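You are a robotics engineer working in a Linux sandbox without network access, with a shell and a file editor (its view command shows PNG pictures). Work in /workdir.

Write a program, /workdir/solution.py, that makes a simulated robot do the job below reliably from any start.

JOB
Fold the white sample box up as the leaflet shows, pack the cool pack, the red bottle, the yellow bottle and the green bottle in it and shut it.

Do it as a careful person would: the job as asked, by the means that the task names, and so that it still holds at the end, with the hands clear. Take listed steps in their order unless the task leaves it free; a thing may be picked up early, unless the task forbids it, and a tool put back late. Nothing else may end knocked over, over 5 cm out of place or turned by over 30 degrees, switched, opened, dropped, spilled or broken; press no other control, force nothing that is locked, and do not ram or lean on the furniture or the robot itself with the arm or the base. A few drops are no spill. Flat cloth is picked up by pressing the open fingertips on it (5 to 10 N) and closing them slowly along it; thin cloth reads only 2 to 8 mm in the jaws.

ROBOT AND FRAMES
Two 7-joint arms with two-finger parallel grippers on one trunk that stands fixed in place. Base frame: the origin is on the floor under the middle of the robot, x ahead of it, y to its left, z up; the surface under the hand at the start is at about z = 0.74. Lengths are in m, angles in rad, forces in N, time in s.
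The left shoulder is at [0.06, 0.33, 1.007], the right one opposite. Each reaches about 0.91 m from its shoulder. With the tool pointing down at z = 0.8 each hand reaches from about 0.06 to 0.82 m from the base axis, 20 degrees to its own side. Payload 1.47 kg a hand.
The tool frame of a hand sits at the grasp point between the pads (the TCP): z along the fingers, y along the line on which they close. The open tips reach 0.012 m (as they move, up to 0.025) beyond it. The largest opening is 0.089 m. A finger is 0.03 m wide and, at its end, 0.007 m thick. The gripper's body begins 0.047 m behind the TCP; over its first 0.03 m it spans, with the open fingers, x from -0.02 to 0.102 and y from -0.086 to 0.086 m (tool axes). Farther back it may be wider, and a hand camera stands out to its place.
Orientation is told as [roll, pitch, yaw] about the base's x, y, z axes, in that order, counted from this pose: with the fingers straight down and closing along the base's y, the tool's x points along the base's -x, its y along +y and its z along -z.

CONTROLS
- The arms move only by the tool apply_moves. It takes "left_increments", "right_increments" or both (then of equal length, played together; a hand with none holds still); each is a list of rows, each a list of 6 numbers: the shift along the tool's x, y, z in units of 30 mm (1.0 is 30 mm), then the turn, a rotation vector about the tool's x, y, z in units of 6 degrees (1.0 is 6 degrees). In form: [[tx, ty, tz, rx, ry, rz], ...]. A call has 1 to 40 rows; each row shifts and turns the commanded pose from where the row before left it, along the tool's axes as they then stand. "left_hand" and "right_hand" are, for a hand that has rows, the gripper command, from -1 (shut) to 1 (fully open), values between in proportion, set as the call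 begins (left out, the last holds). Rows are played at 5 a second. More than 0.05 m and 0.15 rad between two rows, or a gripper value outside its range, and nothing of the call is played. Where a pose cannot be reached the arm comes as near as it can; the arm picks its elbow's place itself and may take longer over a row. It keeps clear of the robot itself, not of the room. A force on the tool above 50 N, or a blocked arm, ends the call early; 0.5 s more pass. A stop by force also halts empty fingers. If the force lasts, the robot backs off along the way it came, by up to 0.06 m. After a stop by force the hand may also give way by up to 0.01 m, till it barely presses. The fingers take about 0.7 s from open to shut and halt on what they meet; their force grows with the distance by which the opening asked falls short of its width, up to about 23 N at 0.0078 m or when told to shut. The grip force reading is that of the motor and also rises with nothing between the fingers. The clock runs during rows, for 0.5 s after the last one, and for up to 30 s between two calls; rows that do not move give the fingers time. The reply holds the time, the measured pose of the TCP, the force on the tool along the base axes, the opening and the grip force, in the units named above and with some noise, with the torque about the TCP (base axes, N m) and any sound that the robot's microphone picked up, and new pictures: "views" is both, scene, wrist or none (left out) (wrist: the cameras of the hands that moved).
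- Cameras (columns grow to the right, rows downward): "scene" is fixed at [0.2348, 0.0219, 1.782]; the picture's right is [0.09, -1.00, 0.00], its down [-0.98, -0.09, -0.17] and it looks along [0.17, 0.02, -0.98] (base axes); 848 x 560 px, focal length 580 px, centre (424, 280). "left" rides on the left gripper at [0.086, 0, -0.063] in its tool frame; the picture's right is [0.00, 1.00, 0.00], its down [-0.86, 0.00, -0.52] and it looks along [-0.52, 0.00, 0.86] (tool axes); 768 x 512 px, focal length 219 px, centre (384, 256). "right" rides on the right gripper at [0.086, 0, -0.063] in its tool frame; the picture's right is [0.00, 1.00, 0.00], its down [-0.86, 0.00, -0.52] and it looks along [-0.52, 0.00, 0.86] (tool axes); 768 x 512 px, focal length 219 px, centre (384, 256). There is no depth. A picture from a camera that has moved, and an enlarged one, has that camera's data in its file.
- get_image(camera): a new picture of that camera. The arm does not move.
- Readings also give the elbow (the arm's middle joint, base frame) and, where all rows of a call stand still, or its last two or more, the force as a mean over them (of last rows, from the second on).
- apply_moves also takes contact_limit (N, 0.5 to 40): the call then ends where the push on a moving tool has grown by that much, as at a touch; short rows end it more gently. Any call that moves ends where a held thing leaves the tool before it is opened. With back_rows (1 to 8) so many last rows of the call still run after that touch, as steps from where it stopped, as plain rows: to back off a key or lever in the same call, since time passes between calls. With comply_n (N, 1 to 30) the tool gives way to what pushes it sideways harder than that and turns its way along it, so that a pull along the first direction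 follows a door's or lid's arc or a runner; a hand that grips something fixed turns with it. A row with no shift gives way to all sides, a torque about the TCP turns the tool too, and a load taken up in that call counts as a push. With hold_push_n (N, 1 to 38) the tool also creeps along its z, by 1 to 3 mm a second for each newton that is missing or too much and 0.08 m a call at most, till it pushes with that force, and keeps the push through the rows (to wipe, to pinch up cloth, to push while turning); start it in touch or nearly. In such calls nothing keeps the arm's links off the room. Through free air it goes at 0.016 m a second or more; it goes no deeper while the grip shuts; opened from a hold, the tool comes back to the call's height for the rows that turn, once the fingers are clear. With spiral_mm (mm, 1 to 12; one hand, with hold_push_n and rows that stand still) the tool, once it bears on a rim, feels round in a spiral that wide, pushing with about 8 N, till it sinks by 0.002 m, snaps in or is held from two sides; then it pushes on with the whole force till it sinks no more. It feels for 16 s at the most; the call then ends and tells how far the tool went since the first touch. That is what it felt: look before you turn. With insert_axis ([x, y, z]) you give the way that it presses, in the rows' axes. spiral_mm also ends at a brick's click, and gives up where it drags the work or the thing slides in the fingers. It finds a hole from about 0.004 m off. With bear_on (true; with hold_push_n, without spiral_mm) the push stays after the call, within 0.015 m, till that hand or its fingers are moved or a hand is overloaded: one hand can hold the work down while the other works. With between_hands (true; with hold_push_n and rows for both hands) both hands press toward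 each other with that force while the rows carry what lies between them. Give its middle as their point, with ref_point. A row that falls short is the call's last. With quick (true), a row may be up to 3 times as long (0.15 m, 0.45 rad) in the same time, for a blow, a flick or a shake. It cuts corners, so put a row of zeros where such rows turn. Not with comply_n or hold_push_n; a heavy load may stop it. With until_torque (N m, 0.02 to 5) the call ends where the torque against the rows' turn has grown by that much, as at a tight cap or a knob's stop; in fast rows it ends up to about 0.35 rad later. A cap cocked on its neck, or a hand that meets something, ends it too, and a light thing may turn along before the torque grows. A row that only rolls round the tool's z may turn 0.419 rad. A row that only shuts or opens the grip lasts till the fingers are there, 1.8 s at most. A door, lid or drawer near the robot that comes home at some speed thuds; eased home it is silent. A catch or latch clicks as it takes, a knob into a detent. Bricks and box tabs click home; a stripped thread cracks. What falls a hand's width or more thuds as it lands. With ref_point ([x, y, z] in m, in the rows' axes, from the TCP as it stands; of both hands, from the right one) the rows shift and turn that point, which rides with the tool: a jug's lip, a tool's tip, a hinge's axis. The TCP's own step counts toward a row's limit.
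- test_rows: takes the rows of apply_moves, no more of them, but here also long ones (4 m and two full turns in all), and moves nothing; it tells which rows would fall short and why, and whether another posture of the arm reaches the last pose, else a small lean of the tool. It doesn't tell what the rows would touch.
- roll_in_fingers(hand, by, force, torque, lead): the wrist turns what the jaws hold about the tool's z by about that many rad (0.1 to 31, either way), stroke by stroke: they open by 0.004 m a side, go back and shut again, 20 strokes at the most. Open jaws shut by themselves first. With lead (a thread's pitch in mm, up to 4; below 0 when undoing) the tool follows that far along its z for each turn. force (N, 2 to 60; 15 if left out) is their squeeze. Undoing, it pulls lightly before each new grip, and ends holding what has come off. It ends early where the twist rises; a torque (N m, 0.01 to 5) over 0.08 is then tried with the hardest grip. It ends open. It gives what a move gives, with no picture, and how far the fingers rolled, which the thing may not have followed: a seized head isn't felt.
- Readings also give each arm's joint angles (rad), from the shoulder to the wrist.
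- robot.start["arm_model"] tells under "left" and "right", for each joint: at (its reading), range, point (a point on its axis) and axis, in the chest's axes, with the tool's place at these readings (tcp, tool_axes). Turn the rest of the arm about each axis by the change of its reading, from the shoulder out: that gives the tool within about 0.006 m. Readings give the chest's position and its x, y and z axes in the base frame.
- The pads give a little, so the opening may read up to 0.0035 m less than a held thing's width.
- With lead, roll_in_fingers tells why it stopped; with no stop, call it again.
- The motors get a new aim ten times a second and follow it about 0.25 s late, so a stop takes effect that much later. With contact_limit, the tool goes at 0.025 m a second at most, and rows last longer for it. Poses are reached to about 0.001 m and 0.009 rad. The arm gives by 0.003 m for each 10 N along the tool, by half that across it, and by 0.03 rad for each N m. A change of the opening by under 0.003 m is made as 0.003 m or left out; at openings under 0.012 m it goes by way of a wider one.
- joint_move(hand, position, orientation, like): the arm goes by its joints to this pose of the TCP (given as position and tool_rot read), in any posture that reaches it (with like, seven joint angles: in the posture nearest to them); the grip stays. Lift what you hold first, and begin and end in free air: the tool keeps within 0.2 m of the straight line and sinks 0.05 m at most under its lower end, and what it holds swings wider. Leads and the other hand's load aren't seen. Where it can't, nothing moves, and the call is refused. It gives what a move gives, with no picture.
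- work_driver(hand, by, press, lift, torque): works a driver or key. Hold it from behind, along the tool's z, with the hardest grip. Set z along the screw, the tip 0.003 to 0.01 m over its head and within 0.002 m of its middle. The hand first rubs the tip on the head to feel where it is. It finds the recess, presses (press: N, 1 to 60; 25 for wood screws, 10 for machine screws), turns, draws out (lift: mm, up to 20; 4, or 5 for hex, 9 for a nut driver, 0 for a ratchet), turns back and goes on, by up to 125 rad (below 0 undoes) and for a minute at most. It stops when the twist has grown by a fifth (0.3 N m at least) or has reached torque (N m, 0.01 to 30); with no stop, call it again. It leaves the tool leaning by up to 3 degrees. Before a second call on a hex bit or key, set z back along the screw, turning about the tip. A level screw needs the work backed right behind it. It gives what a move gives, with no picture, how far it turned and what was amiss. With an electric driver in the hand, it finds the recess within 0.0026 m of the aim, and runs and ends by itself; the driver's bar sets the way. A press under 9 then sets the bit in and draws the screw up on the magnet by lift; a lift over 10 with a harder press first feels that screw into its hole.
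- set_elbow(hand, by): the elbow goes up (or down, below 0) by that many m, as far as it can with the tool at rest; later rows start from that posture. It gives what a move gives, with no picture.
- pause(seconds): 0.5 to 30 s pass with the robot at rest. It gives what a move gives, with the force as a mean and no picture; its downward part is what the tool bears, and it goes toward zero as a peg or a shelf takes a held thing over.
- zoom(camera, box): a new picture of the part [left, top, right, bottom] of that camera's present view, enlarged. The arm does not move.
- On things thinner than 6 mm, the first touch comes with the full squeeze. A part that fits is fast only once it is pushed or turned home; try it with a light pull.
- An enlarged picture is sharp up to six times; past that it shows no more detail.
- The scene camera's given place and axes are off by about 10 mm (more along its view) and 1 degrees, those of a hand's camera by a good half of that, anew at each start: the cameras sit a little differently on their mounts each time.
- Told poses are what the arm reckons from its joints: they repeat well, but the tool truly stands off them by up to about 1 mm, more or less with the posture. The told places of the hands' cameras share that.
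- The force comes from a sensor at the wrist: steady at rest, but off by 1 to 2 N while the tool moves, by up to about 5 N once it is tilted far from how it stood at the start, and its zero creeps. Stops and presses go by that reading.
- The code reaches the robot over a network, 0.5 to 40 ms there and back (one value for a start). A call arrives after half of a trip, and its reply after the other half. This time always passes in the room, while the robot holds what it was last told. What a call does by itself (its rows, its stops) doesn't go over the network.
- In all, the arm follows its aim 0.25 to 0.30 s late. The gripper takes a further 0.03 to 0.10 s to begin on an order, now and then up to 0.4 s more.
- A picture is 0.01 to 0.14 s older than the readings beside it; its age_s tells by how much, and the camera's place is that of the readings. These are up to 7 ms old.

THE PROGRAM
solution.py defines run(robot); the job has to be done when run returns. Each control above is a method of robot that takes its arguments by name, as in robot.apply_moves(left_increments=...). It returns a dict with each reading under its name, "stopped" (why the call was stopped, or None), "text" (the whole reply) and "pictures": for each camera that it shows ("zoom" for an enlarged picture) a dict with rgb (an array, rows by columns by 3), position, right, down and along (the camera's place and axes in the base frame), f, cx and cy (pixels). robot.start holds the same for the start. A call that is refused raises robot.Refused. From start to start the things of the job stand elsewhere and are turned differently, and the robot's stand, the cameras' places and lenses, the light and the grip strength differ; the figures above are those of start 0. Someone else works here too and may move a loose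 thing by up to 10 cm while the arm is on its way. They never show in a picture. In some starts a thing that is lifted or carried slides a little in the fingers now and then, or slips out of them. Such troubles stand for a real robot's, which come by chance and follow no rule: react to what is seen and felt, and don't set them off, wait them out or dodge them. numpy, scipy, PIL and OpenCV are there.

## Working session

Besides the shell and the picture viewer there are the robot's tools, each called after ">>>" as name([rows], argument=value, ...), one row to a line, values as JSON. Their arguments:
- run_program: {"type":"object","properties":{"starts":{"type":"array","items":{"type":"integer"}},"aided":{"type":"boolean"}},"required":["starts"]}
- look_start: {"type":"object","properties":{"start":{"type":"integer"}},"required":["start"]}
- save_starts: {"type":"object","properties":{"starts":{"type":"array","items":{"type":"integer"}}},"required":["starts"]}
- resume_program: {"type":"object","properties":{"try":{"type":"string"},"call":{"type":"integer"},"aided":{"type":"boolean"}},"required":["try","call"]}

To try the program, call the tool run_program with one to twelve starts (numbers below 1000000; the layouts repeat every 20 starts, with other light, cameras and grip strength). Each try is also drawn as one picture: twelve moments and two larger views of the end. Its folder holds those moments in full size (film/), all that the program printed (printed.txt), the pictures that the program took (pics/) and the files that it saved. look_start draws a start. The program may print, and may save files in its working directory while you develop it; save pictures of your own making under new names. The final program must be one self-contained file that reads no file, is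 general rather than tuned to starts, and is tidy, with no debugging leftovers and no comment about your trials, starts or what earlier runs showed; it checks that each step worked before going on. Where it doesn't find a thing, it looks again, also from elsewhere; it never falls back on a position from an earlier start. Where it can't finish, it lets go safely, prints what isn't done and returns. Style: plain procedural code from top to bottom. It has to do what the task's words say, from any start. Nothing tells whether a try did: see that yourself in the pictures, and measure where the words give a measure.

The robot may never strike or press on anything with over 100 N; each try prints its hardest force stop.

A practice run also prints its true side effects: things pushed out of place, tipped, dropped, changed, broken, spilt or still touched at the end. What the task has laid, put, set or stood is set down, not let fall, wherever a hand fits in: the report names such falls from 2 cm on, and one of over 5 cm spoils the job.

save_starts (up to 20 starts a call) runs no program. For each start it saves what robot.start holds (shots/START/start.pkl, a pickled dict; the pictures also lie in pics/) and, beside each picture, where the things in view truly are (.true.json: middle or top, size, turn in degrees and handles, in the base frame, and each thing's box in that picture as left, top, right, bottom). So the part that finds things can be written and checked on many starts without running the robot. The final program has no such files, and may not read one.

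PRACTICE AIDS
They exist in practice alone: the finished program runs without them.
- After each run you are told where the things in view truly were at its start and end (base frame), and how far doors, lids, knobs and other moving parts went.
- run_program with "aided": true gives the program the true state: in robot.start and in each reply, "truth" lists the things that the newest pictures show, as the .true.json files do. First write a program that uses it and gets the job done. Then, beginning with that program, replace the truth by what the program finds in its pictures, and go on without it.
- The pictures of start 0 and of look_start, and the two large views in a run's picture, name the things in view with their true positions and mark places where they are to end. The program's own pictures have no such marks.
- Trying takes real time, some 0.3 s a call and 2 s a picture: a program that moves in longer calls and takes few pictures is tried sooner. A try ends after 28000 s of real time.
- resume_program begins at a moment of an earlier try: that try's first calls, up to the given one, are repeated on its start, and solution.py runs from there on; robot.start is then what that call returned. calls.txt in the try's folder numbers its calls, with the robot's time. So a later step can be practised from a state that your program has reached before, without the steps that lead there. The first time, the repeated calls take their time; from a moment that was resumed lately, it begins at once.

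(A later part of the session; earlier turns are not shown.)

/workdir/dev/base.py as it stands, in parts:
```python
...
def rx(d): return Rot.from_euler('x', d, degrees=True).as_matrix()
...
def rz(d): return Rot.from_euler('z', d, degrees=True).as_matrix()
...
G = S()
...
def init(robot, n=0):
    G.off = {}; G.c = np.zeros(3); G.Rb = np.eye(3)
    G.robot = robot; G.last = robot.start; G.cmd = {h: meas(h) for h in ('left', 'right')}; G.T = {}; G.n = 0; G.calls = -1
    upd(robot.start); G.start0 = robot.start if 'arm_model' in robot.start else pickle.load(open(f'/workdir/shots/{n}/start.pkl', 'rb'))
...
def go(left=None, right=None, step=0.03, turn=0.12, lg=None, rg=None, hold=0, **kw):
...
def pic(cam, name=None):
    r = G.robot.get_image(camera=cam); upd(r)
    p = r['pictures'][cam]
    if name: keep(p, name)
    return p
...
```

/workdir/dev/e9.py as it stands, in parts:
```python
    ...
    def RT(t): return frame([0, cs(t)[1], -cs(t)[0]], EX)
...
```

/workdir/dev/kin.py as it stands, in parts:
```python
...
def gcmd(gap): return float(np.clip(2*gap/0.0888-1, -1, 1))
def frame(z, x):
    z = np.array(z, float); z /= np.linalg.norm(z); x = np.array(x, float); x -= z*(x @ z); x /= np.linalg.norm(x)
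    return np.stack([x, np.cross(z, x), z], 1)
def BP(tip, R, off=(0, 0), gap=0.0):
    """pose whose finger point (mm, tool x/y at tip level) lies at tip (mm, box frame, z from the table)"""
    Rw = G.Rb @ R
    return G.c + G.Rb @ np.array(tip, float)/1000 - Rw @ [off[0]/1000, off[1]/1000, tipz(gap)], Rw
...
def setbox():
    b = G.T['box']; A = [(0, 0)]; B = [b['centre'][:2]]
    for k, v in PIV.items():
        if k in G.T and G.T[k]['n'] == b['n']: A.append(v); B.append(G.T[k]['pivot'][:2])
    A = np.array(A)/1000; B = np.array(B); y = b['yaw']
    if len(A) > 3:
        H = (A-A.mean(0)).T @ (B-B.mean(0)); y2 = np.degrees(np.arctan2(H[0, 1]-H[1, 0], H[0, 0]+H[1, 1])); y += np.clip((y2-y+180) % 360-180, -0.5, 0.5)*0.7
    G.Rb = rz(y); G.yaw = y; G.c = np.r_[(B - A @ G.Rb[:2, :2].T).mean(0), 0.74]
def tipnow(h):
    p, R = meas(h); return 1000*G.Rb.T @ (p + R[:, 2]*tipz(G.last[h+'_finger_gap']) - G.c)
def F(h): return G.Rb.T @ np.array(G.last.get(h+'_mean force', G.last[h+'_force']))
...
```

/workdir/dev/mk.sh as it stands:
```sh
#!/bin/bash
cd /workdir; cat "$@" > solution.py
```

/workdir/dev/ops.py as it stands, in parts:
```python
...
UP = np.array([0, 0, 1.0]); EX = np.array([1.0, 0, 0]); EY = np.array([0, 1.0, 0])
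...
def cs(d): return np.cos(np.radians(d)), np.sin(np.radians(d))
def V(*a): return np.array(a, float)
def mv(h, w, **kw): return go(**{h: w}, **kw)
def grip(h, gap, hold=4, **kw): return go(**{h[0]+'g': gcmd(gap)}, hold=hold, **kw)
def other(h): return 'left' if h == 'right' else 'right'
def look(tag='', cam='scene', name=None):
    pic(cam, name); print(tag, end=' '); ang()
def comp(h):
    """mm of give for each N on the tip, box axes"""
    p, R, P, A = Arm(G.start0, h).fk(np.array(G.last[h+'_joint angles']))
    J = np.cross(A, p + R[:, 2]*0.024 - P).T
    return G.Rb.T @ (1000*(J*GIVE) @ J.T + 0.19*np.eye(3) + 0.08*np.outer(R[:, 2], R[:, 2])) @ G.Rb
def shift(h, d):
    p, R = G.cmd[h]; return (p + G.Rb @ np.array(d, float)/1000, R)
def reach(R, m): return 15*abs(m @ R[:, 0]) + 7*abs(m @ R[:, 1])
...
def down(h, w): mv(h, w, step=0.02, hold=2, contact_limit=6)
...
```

View /tmp/m.png

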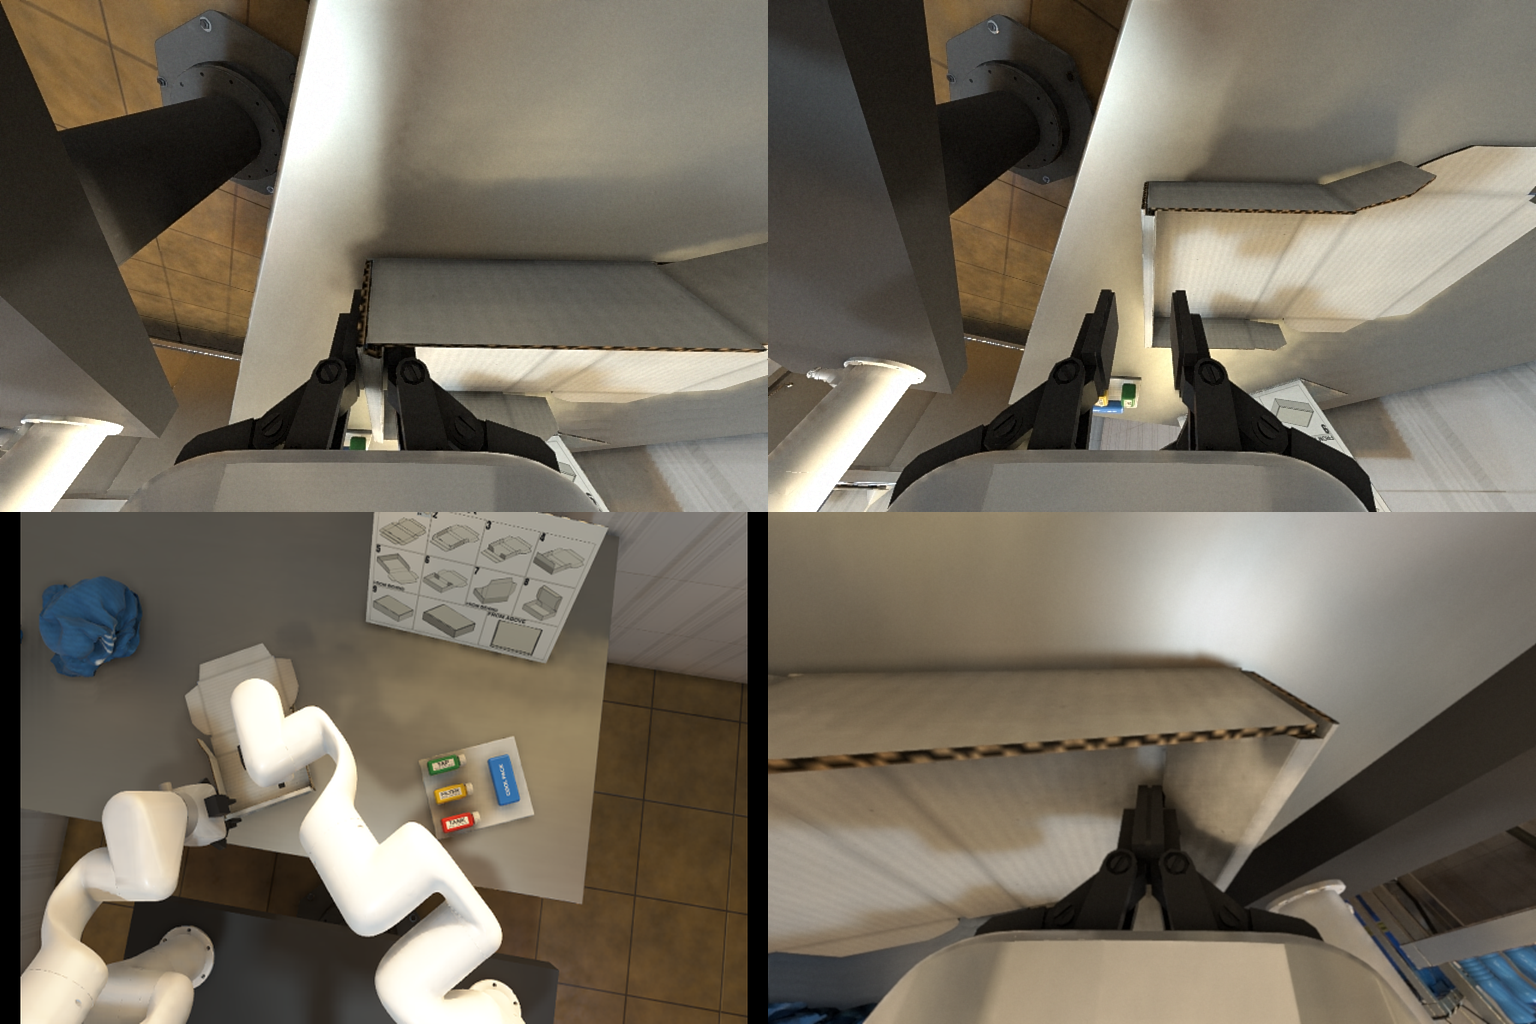

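```bash
cd /workdir; cat > dev/e10.py <<'E'
def AA(*n):
    return [G.T['box '+k]['now'] if 'box '+k in G.T and G.T['box '+k]['n'] >= G.calls-1 else None for k in n]
FR = ('front wall', 'wall top', 'inner wall', 'left side', 'right side')
BK = ('back wall', 'lid', 'left lid wing', 'right lid wing', 'lid flap', 'left back ear', 'right back ear')
def see(w, tag, F0=0, names=BK, cam=None):
    pic('scene'); pic(cam or w); b = G.T['box']
    print(tag, tipnow(w).round(1), (F(w)-F0).round(1), F(other(w)).round(0), 'g %.1f' % (1000*G.last[w+'_finger_gap']), AA(*names), (1000*G.Rb.T @ (np.array(b['centre'])-G.c)).round(0), b['yaw'], b['tilt'], G.calls)
def RF(h): return frame(-UP, EX*(1 if h == 'right' else -1))
def FP(h, z=9, p=0, g=0.009):
    x = 50 if h == 'right' else -50; piv = V(0, -70.5, 0); Q = rx(p)
    return BP(piv + Q @ (V(x, -65.6, z)-piv), Q @ RF(h), gap=g)
def take(h):
    mv(h, FP(h, 70), **{h[0]+'g': gcmd(0.035)}); down(h, FP(h)); grip(h, 0, hold=2)
def leave(h):
    grip(h, 0.03, hold=1); mv(h, FP(h, 75))
def backear(s, w):
    RW = frame(-UP, EY); o = V(96.5*s, 65.8, 7); t = 1
    def at(a, gap=0, r=34):
        c, sn = cs(a); d = c*t*EY - sn*s*EX; m = -sn*t*EY - c*s*EX
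        return o + r*d - m*(1.5+gap+reach(RW, m))
    mv(w, BP(at(0, 27)+UP*60, RW), **{w[0]+'g': -1}); down(w, BP(at(0, 27), RW)); F0 = F(w)
    mv(w, [BP(at(b), RW) for b in np.arange(0, 171, 10)], step=0.012, hold=2); see(w, 'ear', F0)
    mv(w, [BP(at(b), RW) for b in np.arange(170, 69, -20)] + [BP(at(70)+UP*70, RW)]); see(w, 'free', F0)
def lidup():
    w = 'left'; RT = frame([0.643, 0, -0.766], EY)
    mv(w, BP([-155, 190, 70], RT)); down(w, BP([-150, 190, 8], RT)); F0 = F(w)
    mv('right', FP('right', p=11), turn=0.05, step=0.006, hold=2); see(w, 'pitch', F0); print(G.T.get('box left lid wing'))
    mv(w, BP([-117, 190, 8], RT), step=0.008, hold=2); see(w, 'under', F0)
    def at(a, x=-117):
        c, s = cs(a); return BP([x, 69+121*c+16*s, 121*s-22*c*c], RT)
    go(left=[at(a) for a in (15, 18, 21, 24)], right=[FP('right', p=p) for p in (8, 5, 2, 0)], step=0.006, hold=2); see(w, 'a24', F0)
    mv('right', shift('right', -comp('right') @ UP*5))
    for aa in ((30, 40, 50), (60, 70, 80), (90, 97, 102)):
        mv(w, [at(a, -117+20*max(0, a-45)/55) for a in aa], step=0.012, hold=2); see(w, 'a%d' % aa[-1], F0)
    mv(w, [at(a, -105) for a in (90, 75, 60, 45)] + [at(42, -150)], step=0.02); mv(w, shift(w, V(0, -40, 100))); see(w, 'free', F0)
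def run(robot):
    init(robot, 6); look(); setbox()
    w = 'right'; RS = frame(-UP, EY)
    mv('left', shift('left', V(-40, 0, 20)))
    mv(w, BP([30, -65.6, 80], RF(w))); down(w, BP([30, -65.6, 50], RF(w))); F0 = F(w)
    r = mv(w, BP(V(30, -65.6, 46.2)-comp(w) @ UP*22, RF(w)), step=0.003, hold=2); see(w, 'seat', F0, FR)
    mv(w, BP([30, -65.6, 48], RF(w)), step=0.005); mv(w, BP([110, 0, 100], RF(w))); see(w, 'free', F0, FR); setbox()
    take('left')
    G.c = V(0.43, 0.22, 0.74); G.Rb = rz(-92)
    go(left=FP('left', 10), right=BP([140, 90, 100], RS), step=0.012, turn=0.06); mv('left', FP('left'), hold=2); see('left', 'moved'); setbox()
    backear(1, 'right')
    go(right=BP([110, -30, 110], RF('right'))); leave('left'); mv('left', BP([-140, 30, 100], RS), lg=-1); take('right')
    backear(-1, 'left'); print('CALL', G.calls)
    lidup()
E
dev/mk.sh dev/base.py dev/kin.py dev/ops.py dev/e10.py; python3 -c "
import json;print([t['name'] for t in json.load(open('/workdir/shots/6/pics/000_scene.true.json'))['things']])" 2>/dev/null || ls shots/6 shots/6/pics
```

```text
['white sample box', 'cool pack', 'white sample box inside', 'red bottle', 'yellow bottle', 'green bottle', 'white sample board', 'white sample box front wall', 'white sample box left side', 'white sample box wall top', 'white sample box back wall', 'white sample box left front ear', 'white sample box inner wall', 'white sample box left back ear', 'white sample box right side', 'white sample box right front ear']
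```

>>> resume_program(try="runs/031_start6", call=129, aided=true)

```text
start 6: the program ran to its end; ended at 291 s after 66 calls; force stops 0; side effects: lab box front is still touched; lab box inner is still touched; picture: runs/032_start6/film.png
truly, at the start (base frame, m): white sample box middle [0.473, 0.152, 0.741], turned -4.0 degrees; cool pack middle [0.52, -0.296, 0.758], turned -68.0 degrees; white sample box inside top [0.473, 0.154, 0.743], turned -4.0 degrees; red bottle middle [0.421, -0.214, 0.763], turned -68.0 degrees; yellow bottle middle [0.477, -0.191, 0.763], turned -68.0 degrees; green bottle middle [0.532, -0.168, 0.763], turned -68.0 degrees; white sample board middle [0.497, -0.24, 0.744], turned -68.0 degrees; white sample box front wall middle [0.466, 0.061, 0.741], turned to -0.0 degrees (shut 90.0, open 0.0); white sample box left side middle [0.355, 0.16, 0.741], turned to 0.0 degrees (shut 90.0, open 0.0); white sample box wall top middle [0.465, 0.037, 0.741], turned to -0.0 degrees (shut 90.0, open 0.0); white sample box back wall middle [0.479, 0.243, 0.741], turned to -0.0 degrees (shut 90.0, open 0.0); white sample box left front ear middle [0.349, 0.067, 0.741], turned to -0.0 degrees (shut 90.0, open 0.0); white sample box inner wall middle [0.463, 0.012, 0.741], turned to 0.0 degrees (shut 90.0, open 0.0); white sample box left back ear middle [0.361, 0.25, 0.741], turned to 0.0 degrees (shut 90.0, open 0.0); white sample box right side middle [0.591, 0.144, 0.741], turned to 0.0 degrees (shut 90.0, open 0.0); white sample box right front ear middle [0.584, 0.051, 0.741], turned to -0.0 degrees (shut 90.0, open 0.0)
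truly, at the end (base frame, m): white sample box middle [0.429, 0.221, 0.742], turned -92.0 degrees; cool pack middle [0.52, -0.296, 0.758], turned -68.0 degrees; white sample box inside top [0.431, 0.22, 0.743], turned -92.0 degrees; red bottle middle [0.421, -0.214, 0.763], turned -68.0 degrees; yellow bottle middle [0.477, -0.191, 0.763], turned -68.0 degrees; green bottle middle [0.532, -0.168, 0.763], turned -68.0 degrees; white sample box right front ear middle [0.361, 0.153, 0.764], turned to 89.6 degrees (shut 90.0, open 0.0); white sample box inner wall middle [0.366, 0.222, 0.764], turned to 95.3 degrees (shut 90.0, open 0.0); white sample box wall top middle [0.363, 0.222, 0.785], turned to 85.4 degrees (shut 90.0, open 0.0); white sample box front wall middle [0.36, 0.223, 0.763], turned to 89.7 degrees (shut 90.0, open 0.0); white sample box right side middle [0.426, 0.124, 0.763], turned to 88.9 degrees (shut 90.0, open 0.0); white sample box left lid wing middle [0.586, 0.324, 0.812], turned to 1.5 degrees (shut 90.0, open 0.0); white sample box right back ear middle [0.492, 0.146, 0.763], turned to 91.1 degrees (shut 90.0, open 0.0); white sample box back wall middle [0.515, 0.218, 0.755], turned to 38.7 degrees (shut 90.0, open 0.0); white sample box left side middle [0.432, 0.317, 0.763], turned to 88.9 degrees (shut 90.0, open 0.0); white sample box left back ear middle [0.496, 0.291, 0.763], turned to 91.2 degrees (shut 90.0, open 0.0)
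truly, parts that move: white sample box front wall turns from 90 (shut) to 0 (open) degrees: -0 at the start, -0 to 91.7 on the way, 89.7 at the end; white sample box left side turns from 90 (shut) to 0 (open) degrees: 0 at the start, 0 to 91 on the way, 88.9 at the end; white sample box wall top turns from 90 (shut) to 0 (open) degrees: -0 at the start, -0 to 96.8 on the way, 85.4 at the end; white sample box back wall turns from 90 (shut) to 0 (open) degrees: -0 at the start, -0.8 to 73.1 on the way, 38.7 at the end; white sample box left front ear turns from 90 (shut) to 0 (open) degrees: -0 at the start, -0 to 114.2 on the way, 89.6 at the end; white sample box inner wall turns from 90 (shut) to 0 (open) degrees: 0 at the start, 0 to 108.8 on the way, 95.3 at the end; white sample box left back ear turns from 90 (shut) to 0 (open) degrees: 0 at the start, -22.3 to 172 on the way, 91.2 at the end; white sample box right side turns from 90 (shut) to 0 (open) degrees: 0 at the start, 0 to 90 on the way, 88.9 at the end
     {'wall top': 78.0, 'right front ear': 89.5, 'right side': 88.4, 'left front ear': 89.5, 'inner wall': 100.9, 'front wall': 89.4, 'left side': 88.4, 'right back ear': -11.3, 'left back ear': -22.3} [453. 228. 742.] -63.0 0 t 206 call 1
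SOUND heard click, click
TEXT ['heard: click, click']
seat [ 30.6 -65.6  46.3] [ 1.1 -1.1 21.5] [0. 0. 0.] g 0.0 [89.7, 84.3, 94.7, 88.8, 88.8] [-0.  0.  1.] -63.0 0 7
free [109.7   0.5  99.5] [0.1 0.2 0.2] [0. 0. 0.] g 0.0 [89.3, 84.7, 94.3, 88.8, 88.8] [-0.  0.  2.] -63.0 0 11
moved [-49.6 -65.5   9.4] [0.4 0.2 0.6] [-0.  1. -0.] g 9.2 [0.2, None, None, 0.0, None, -22.3, -11.3] [0. 0. 2.] -92.0 0 18
ear [78.3 34.1  7.1] [-2.5  0.1  0.2] [ 2. -0.  0.] g 0.0 [0.3, 0.0, None, 0.0, None, None, 172.0] [ 1. -0.  2.] -93.0 0 23
free [70.7 94.1 75.6] [-0.3  0.  -0.3] [0. 0. 1.] g 0.0 [0.2, 0.0, None, 0.0, None, None, 91.2] [ 0. -0.  2.] -92.0 0 26
ear [-78.9  33.6   6.9] [ 2.9 -0.1  0.4] [-3.  0. -0.] g 0.0 [0.1, None, 0.5, None, None, 172.0, 91.1] [-2. -0.  2.] -91.0 0 38
free [-70.3  94.2  77. ] [ 0.2 -0.1 -0.5] [-0.  0. -1.] g 0.0 [0.1, None, 0.5, None, None, 91.3, 91.1] [ 0. -0.  2.] -92.0 0 41
CALL 41
pitch [-149.2  190.3    6.9] [-0.  -0.   0.1] [-0.  1. -0.] g 0.0 [-0.8, -0.0, 0.5, None, None, 91.2, 91.1] [ 0. -0. 15.] -92.0 11 46
{'name': 'white sample box left lid wing', 'centre': [0.61, 0.322, 0.785], 'handles': [[0.619, 0.332, 0.787]], 'moves': 'turns', 'axis': [0.98, -0.03, 0.17], 'pivot': [0.606, 0.306, 0.785], 'now': 0.5, 'shut_open': [90.0, 0.0], 'n': 46}
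under [-116.3  189.9    7.1] [-0.1  0.   0. ] [-0.  1. -0.] g 0.0 [None, -0.0, 0.5, None, 0.1, 91.2, 91.1] [ 0. -0. 15.] -92.0 11 49
a24 [-117.1  186.3   30.2] [-1.3 -0.4 -2.1] [1. 1. 1.] g 0.0 [None, 9.2, 5.2, None, 0.1, 91.2, 91.1] [1. 2. 5.] -93.0 2 52
a50 [-115.1  159.1   82.9] [-2.2  0.8 -1.3] [2. 0. 6.] g 0.0 [44.2, 9.5, 5.0, None, 0.1, 91.2, 91.1] [1. 2. 4.] -93.0 2 56
a80 [-104.1  105.9  118.1] [-0.4  0.6 -0.3] [ 1. -0.  6.] g 0.0 [73.1, 9.0, 3.9, None, 0.1, 91.2, 91.1] [-1. -1.  3.] -91.0 1 59
a102 [-96.5  59.7 117.5] [-1.   1.8  0.9] [ 1. -1.  5.] g 0.0 [None, 15.0, 1.9, None, 0.1, 91.2, 91.1] [-1. -2.  2.] -91.0 1 62
free [-150.   130.2  169. ] [-0.1 -0.3 -0.1] [-1.  0.  4.] g 0.0 [38.7, None, 1.5, None, 0.1, 91.2, 91.1] [-1. -1.  2.] -92.0 0 66
```

```bash
cd /workdir; ls; ls runs | tail -8; cat dev/base.py; cat dev/kin.py
```

```text
dev
pics
runs
shots
solution.py
start0
025_start6
026_start6
027_start6
028_start6
029_start6
030_start6
031_start6
032_start6
import numpy as np, pickle
from PIL import Image
from scipy.spatial.transform import Rotation as Rot
np.set_printoptions(precision=4, suppress=True, linewidth=170)
R0 = np.diag([-1.0, 1.0, -1.0])
def rx(d): return Rot.from_euler('x', d, degrees=True).as_matrix()
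def ry(d): return Rot.from_euler('y', d, degrees=True).as_matrix()
def rz(d): return Rot.from_euler('z', d, degrees=True).as_matrix()
class S: pass
G = S()
def meas(h, r=None):
    r = r or G.last
    return np.array(r[h+'_position']), Rot.from_euler('xyz', r[h+'_tool_rot']).as_matrix() @ R0
def init(robot, n=0):
    G.off = {}; G.c = np.zeros(3); G.Rb = np.eye(3)
    G.robot = robot; G.last = robot.start; G.cmd = {h: meas(h) for h in ('left', 'right')}; G.T = {}; G.n = 0; G.calls = -1
    upd(robot.start); G.start0 = robot.start if 'arm_model' in robot.start else pickle.load(open(f'/workdir/shots/{n}/start.pkl', 'rb'))
def upd(r):
    G.calls += 1
    for t in r.get('truth', []) or []:
        G.T[t['name'].replace('white sample ', '')] = dict(t, n=G.calls)
def seg(a, b, n):
    rv = Rot.from_matrix(a[1].T @ b[1]).as_rotvec()
    return [(a[0] + (b[0]-a[0])*k/n, a[1] @ Rot.from_rotvec(rv*k/n).as_matrix()) for k in range(1, n+1)]
def need(a, b, step, turn):
    return max(1, int(np.ceil(np.linalg.norm(b[0]-a[0])/step-1e-9)), int(np.ceil(Rot.from_matrix(a[1].T @ b[1]).magnitude()/turn-1e-9)))
def rows(a, path):
    out = []
    for b in path:
        out.append(list(a[1].T @ (b[0]-a[0])/0.03) + list(np.degrees(Rot.from_matrix(a[1].T @ b[1]).as_rotvec())/6))
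        a = b
    return [[float(v) for v in r] for r in out]
def go(left=None, right=None, step=0.03, turn=0.12, lg=None, rg=None, hold=0, **kw):
    W = {h: ([w] if isinstance(w, tuple) else list(w)) for h, w in (('left', left), ('right', right)) if w is not None}
    for h, g in (('left', lg), ('right', rg)):
        if g is not None and h not in W: W[h] = [G.cmd[h]]
    m = max(len(w) for w in W.values())
    P = {h: [] for h in W}; cur = {h: G.cmd[h] for h in W}
    for i in range(m):
        tg = {h: W[h][min(i, len(W[h])-1)] for h in W}
        n = max(need(cur[h], tg[h], step, turn) for h in W)
        for h in W: P[h] += seg(cur[h], tg[h], n); cur[h] = tg[h]
    for h in W: P[h] += [cur[h]]*hold
    N = len(next(iter(P.values())))
    for s in range(0, N, 40):
        a = dict(kw)
        if s+40 < N: a.pop('views', None)
        for h in W: a[h+'_increments'] = rows(G.cmd[h], P[h][s:s+40])
        if lg is not None: a['left_hand'] = lg
        if rg is not None: a['right_hand'] = rg
        r = G.robot.apply_moves(**a); G.last = r; upd(r); G.n += 1
        for h in W: G.cmd[h] = P[h][s:s+40][-1]
        for k in r:
            if 'sound' in k or 'heard' in k: print('SOUND', k, r[k])
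        if any(k in r['text'] for k in ('click', 'sound', 'heard', 'thud')): print('TEXT', [l for l in r['text'].split('\n') if any(k in l for k in ('click', 'sound', 'heard', 'thud'))])
        if r['stopped']:
            print('STOP', r['stopped'])
            for h in G.cmd: G.cmd[h] = meas(h)
            if 'left the tool' not in r['stopped']: raise RuntimeError('stopped')
    for h in W:
        e = np.linalg.norm(meas(h)[0]-G.cmd[h][0])
        if e > 0.02 and np.linalg.norm(r[h+'_force']) < 8: print('short', h, round(e, 4), r[h+'_joint angles'])
    return r
def pic(cam, name=None):
    r = G.robot.get_image(camera=cam); upd(r)
    p = r['pictures'][cam]
    if name: keep(p, name)
    return p
def keep(p, name):
    Image.fromarray(p['rgb']).save(name+'.png'); pickle.dump({k: v for k, v in p.items() if k != 'rgb'}, open(name+'.pkl', 'wb'))
def zoom(cam, box, name=None):
    W, H = (848, 560) if cam == 'scene' else (768, 512)
    box = np.clip(box, 0, [W, H, W, H])
    r = G.robot.zoom(camera=cam, box=[float(v) for v in box]); upd(r)
    p = r['pictures']['zoom']
    if name: keep(p, name)
    return p
def proj(p, X):
    d = np.asarray(X) - p['position']
    z = d @ p['along']
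    return np.stack([p['cx'] + p['f']*(d @ p['right'])/z, p['cy'] + p['f']*(d @ p['down'])/z], -1)
def angles():
    return {k[4:]: t['now'] for k, t in G.T.items() if 'now' in t}
def skew(a): return np.array([[0, -a[2], a[1]], [a[2], 0, -a[0]], [-a[1], a[0], 0]])
class Arm:
    def __init__(s, start, h):
        m = start['arm_model'][h]; C = np.array(start['chest position']); A = np.array(start['chest axes']).T
        s.at = np.array(m['at']); s.lo, s.hi = np.array(m['range']).T
        s.P = C + np.array(m['point']) @ A.T; s.A = np.array(m['axis']) @ A.T; s.A /= np.linalg.norm(s.A, axis=1)[:, None]
        s.tcp = C + A @ m['tcp']; s.R = Rot.from_matrix(A @ np.array(m['tool_axes']).T).as_matrix()
        s.K = [skew(a) for a in s.A]; s.K2 = [k @ k for k in s.K]
    def fk(s, q):
        R = np.eye(3); t = np.zeros(3); P = np.zeros((7, 3)); A = np.zeros((7, 3))
        for i in range(7):
            P[i] = R @ s.P[i] + t; A[i] = R @ s.A[i]; d = q[i]-s.at[i]
            R = R @ (np.eye(3) + np.sin(d)*s.K[i] + (1-np.cos(d))*s.K2[i]); t = P[i] - R @ s.P[i]
        return R @ s.tcp + t, R @ s.R, P, A
    def ik(s, pose, q, n=60, pref=None):
        q = np.array(q, float)
        for it in range(n):
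            p, R, P, A = s.fk(q)
            e = np.r_[pose[0]-p, 0.2*Rot.from_matrix(pose[1] @ R.T).as_rotvec()]
            err = np.linalg.norm(e)
            if err < 2e-4 and (pref is None or it > 12): break
            J = np.vstack([np.cross(A, p-P).T, 0.2*A.T])
            Ji = J.T @ np.linalg.inv(J @ J.T + 1e-4*np.eye(6))
            dq = Ji @ (e*min(1, 0.1/err))
            if pref is not None and it < n-10: dq += (np.eye(7)-Ji @ J) @ ((pref-q)*[0.0,0.05,0.3,0.0,0.1,0.05,0.02])
            q = np.clip(q + dq*min(1, 0.4/(abs(dq).max()+1e-9)), s.lo+0.05, s.hi-0.05)
        return q, err
    def solve(s, pose):
        d = pose[0]-s.P[0]; a = np.arctan2(d[1], d[0])*s.A[0][2]
        best = None
        for j7 in (0, -2, 2):
            for j5 in (0, -1.2, 1.2):
                q0 = np.array([a, 0, 0, 1.8, j5, 1.3, j7]); q, e = s.ik(pose, q0, pref=np.array([a, 0, 0, 1.8, 0, 1.3, 0]))
                if e < 1e-3:
                    c = -min((q-s.lo).min(), (s.hi-q).min()) + 0.2*abs(q[2])
                    if best is None or c < best[0]: best = (c, q)
            if best is not None and best[0] < -0.5: break
        return None if best is None else best[1]
def jmove(h, pose):
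    arm = Arm(G.start0, h); q = arm.solve(pose)
    print('jm', h, q.round(2))
    r = G.robot.joint_move(hand=h, position=[float(v) for v in pose[0]], orientation=[float(v) for v in Rot.from_matrix(pose[1] @ R0.T).as_euler('xyz')], like=[float(v) for v in q])
    G.last = r; G.cmd[h] = pose; upd(r)
    return r
def tipz(gap): return 0.012 + 0.055*np.sqrt(1-((gap/2-0.009)/0.055)**2) - 0.04204
def gcmd(gap): return float(np.clip(2*gap/0.0888-1, -1, 1))
def frame(z, x):
    z = np.array(z, float); z /= np.linalg.norm(z); x = np.array(x, float); x -= z*(x @ z); x /= np.linalg.norm(x)
    return np.stack([x, np.cross(z, x), z], 1)
def BP(tip, R, off=(0, 0), gap=0.0):
    """pose whose finger point (mm, tool x/y at tip level) lies at tip (mm, box frame, z from the table)"""
    Rw = G.Rb @ R
    return G.c + G.Rb @ np.array(tip, float)/1000 - Rw @ [off[0]/1000, off[1]/1000, tipz(gap)], Rw
PIV = {'box left side': (-96.5, 0), 'box right side': (96.5, 0), 'box front wall': (0, -69), 'box back wall': (0, 69)}
def setbox():
    b = G.T['box']; A = [(0, 0)]; B = [b['centre'][:2]]
    for k, v in PIV.items():
        if k in G.T and G.T[k]['n'] == b['n']: A.append(v); B.append(G.T[k]['pivot'][:2])
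    A = np.array(A)/1000; B = np.array(B); y = b['yaw']
    if len(A) > 3:
        H = (A-A.mean(0)).T @ (B-B.mean(0)); y2 = np.degrees(np.arctan2(H[0, 1]-H[1, 0], H[0, 0]+H[1, 1])); y += np.clip((y2-y+180) % 360-180, -0.5, 0.5)*0.7
    G.Rb = rz(y); G.yaw = y; G.c = np.r_[(B - A @ G.Rb[:2, :2].T).mean(0), 0.74]
def tipnow(h):
    p, R = meas(h); return 1000*G.Rb.T @ (p + R[:, 2]*tipz(G.last[h+'_finger_gap']) - G.c)
def F(h): return G.Rb.T @ np.array(G.last.get(h+'_mean force', G.last[h+'_force']))
def rep(tag=''):
    print(tag, 'L', tipnow('left').round(1), F('left').round(2), 'R', tipnow('right').round(1), F('right').round(2))
def ang(names=None):
    a = angles(); b = G.T['box']
    print('   ', {k: v for k, v in a.items() if abs(v) > 0.4}, (1000*G.Rb.T @ (np.array(b['centre'])-G.c)).round(0), b['yaw'], b['tilt'], 't %.0f' % G.last['time'], 'call', G.calls)
```

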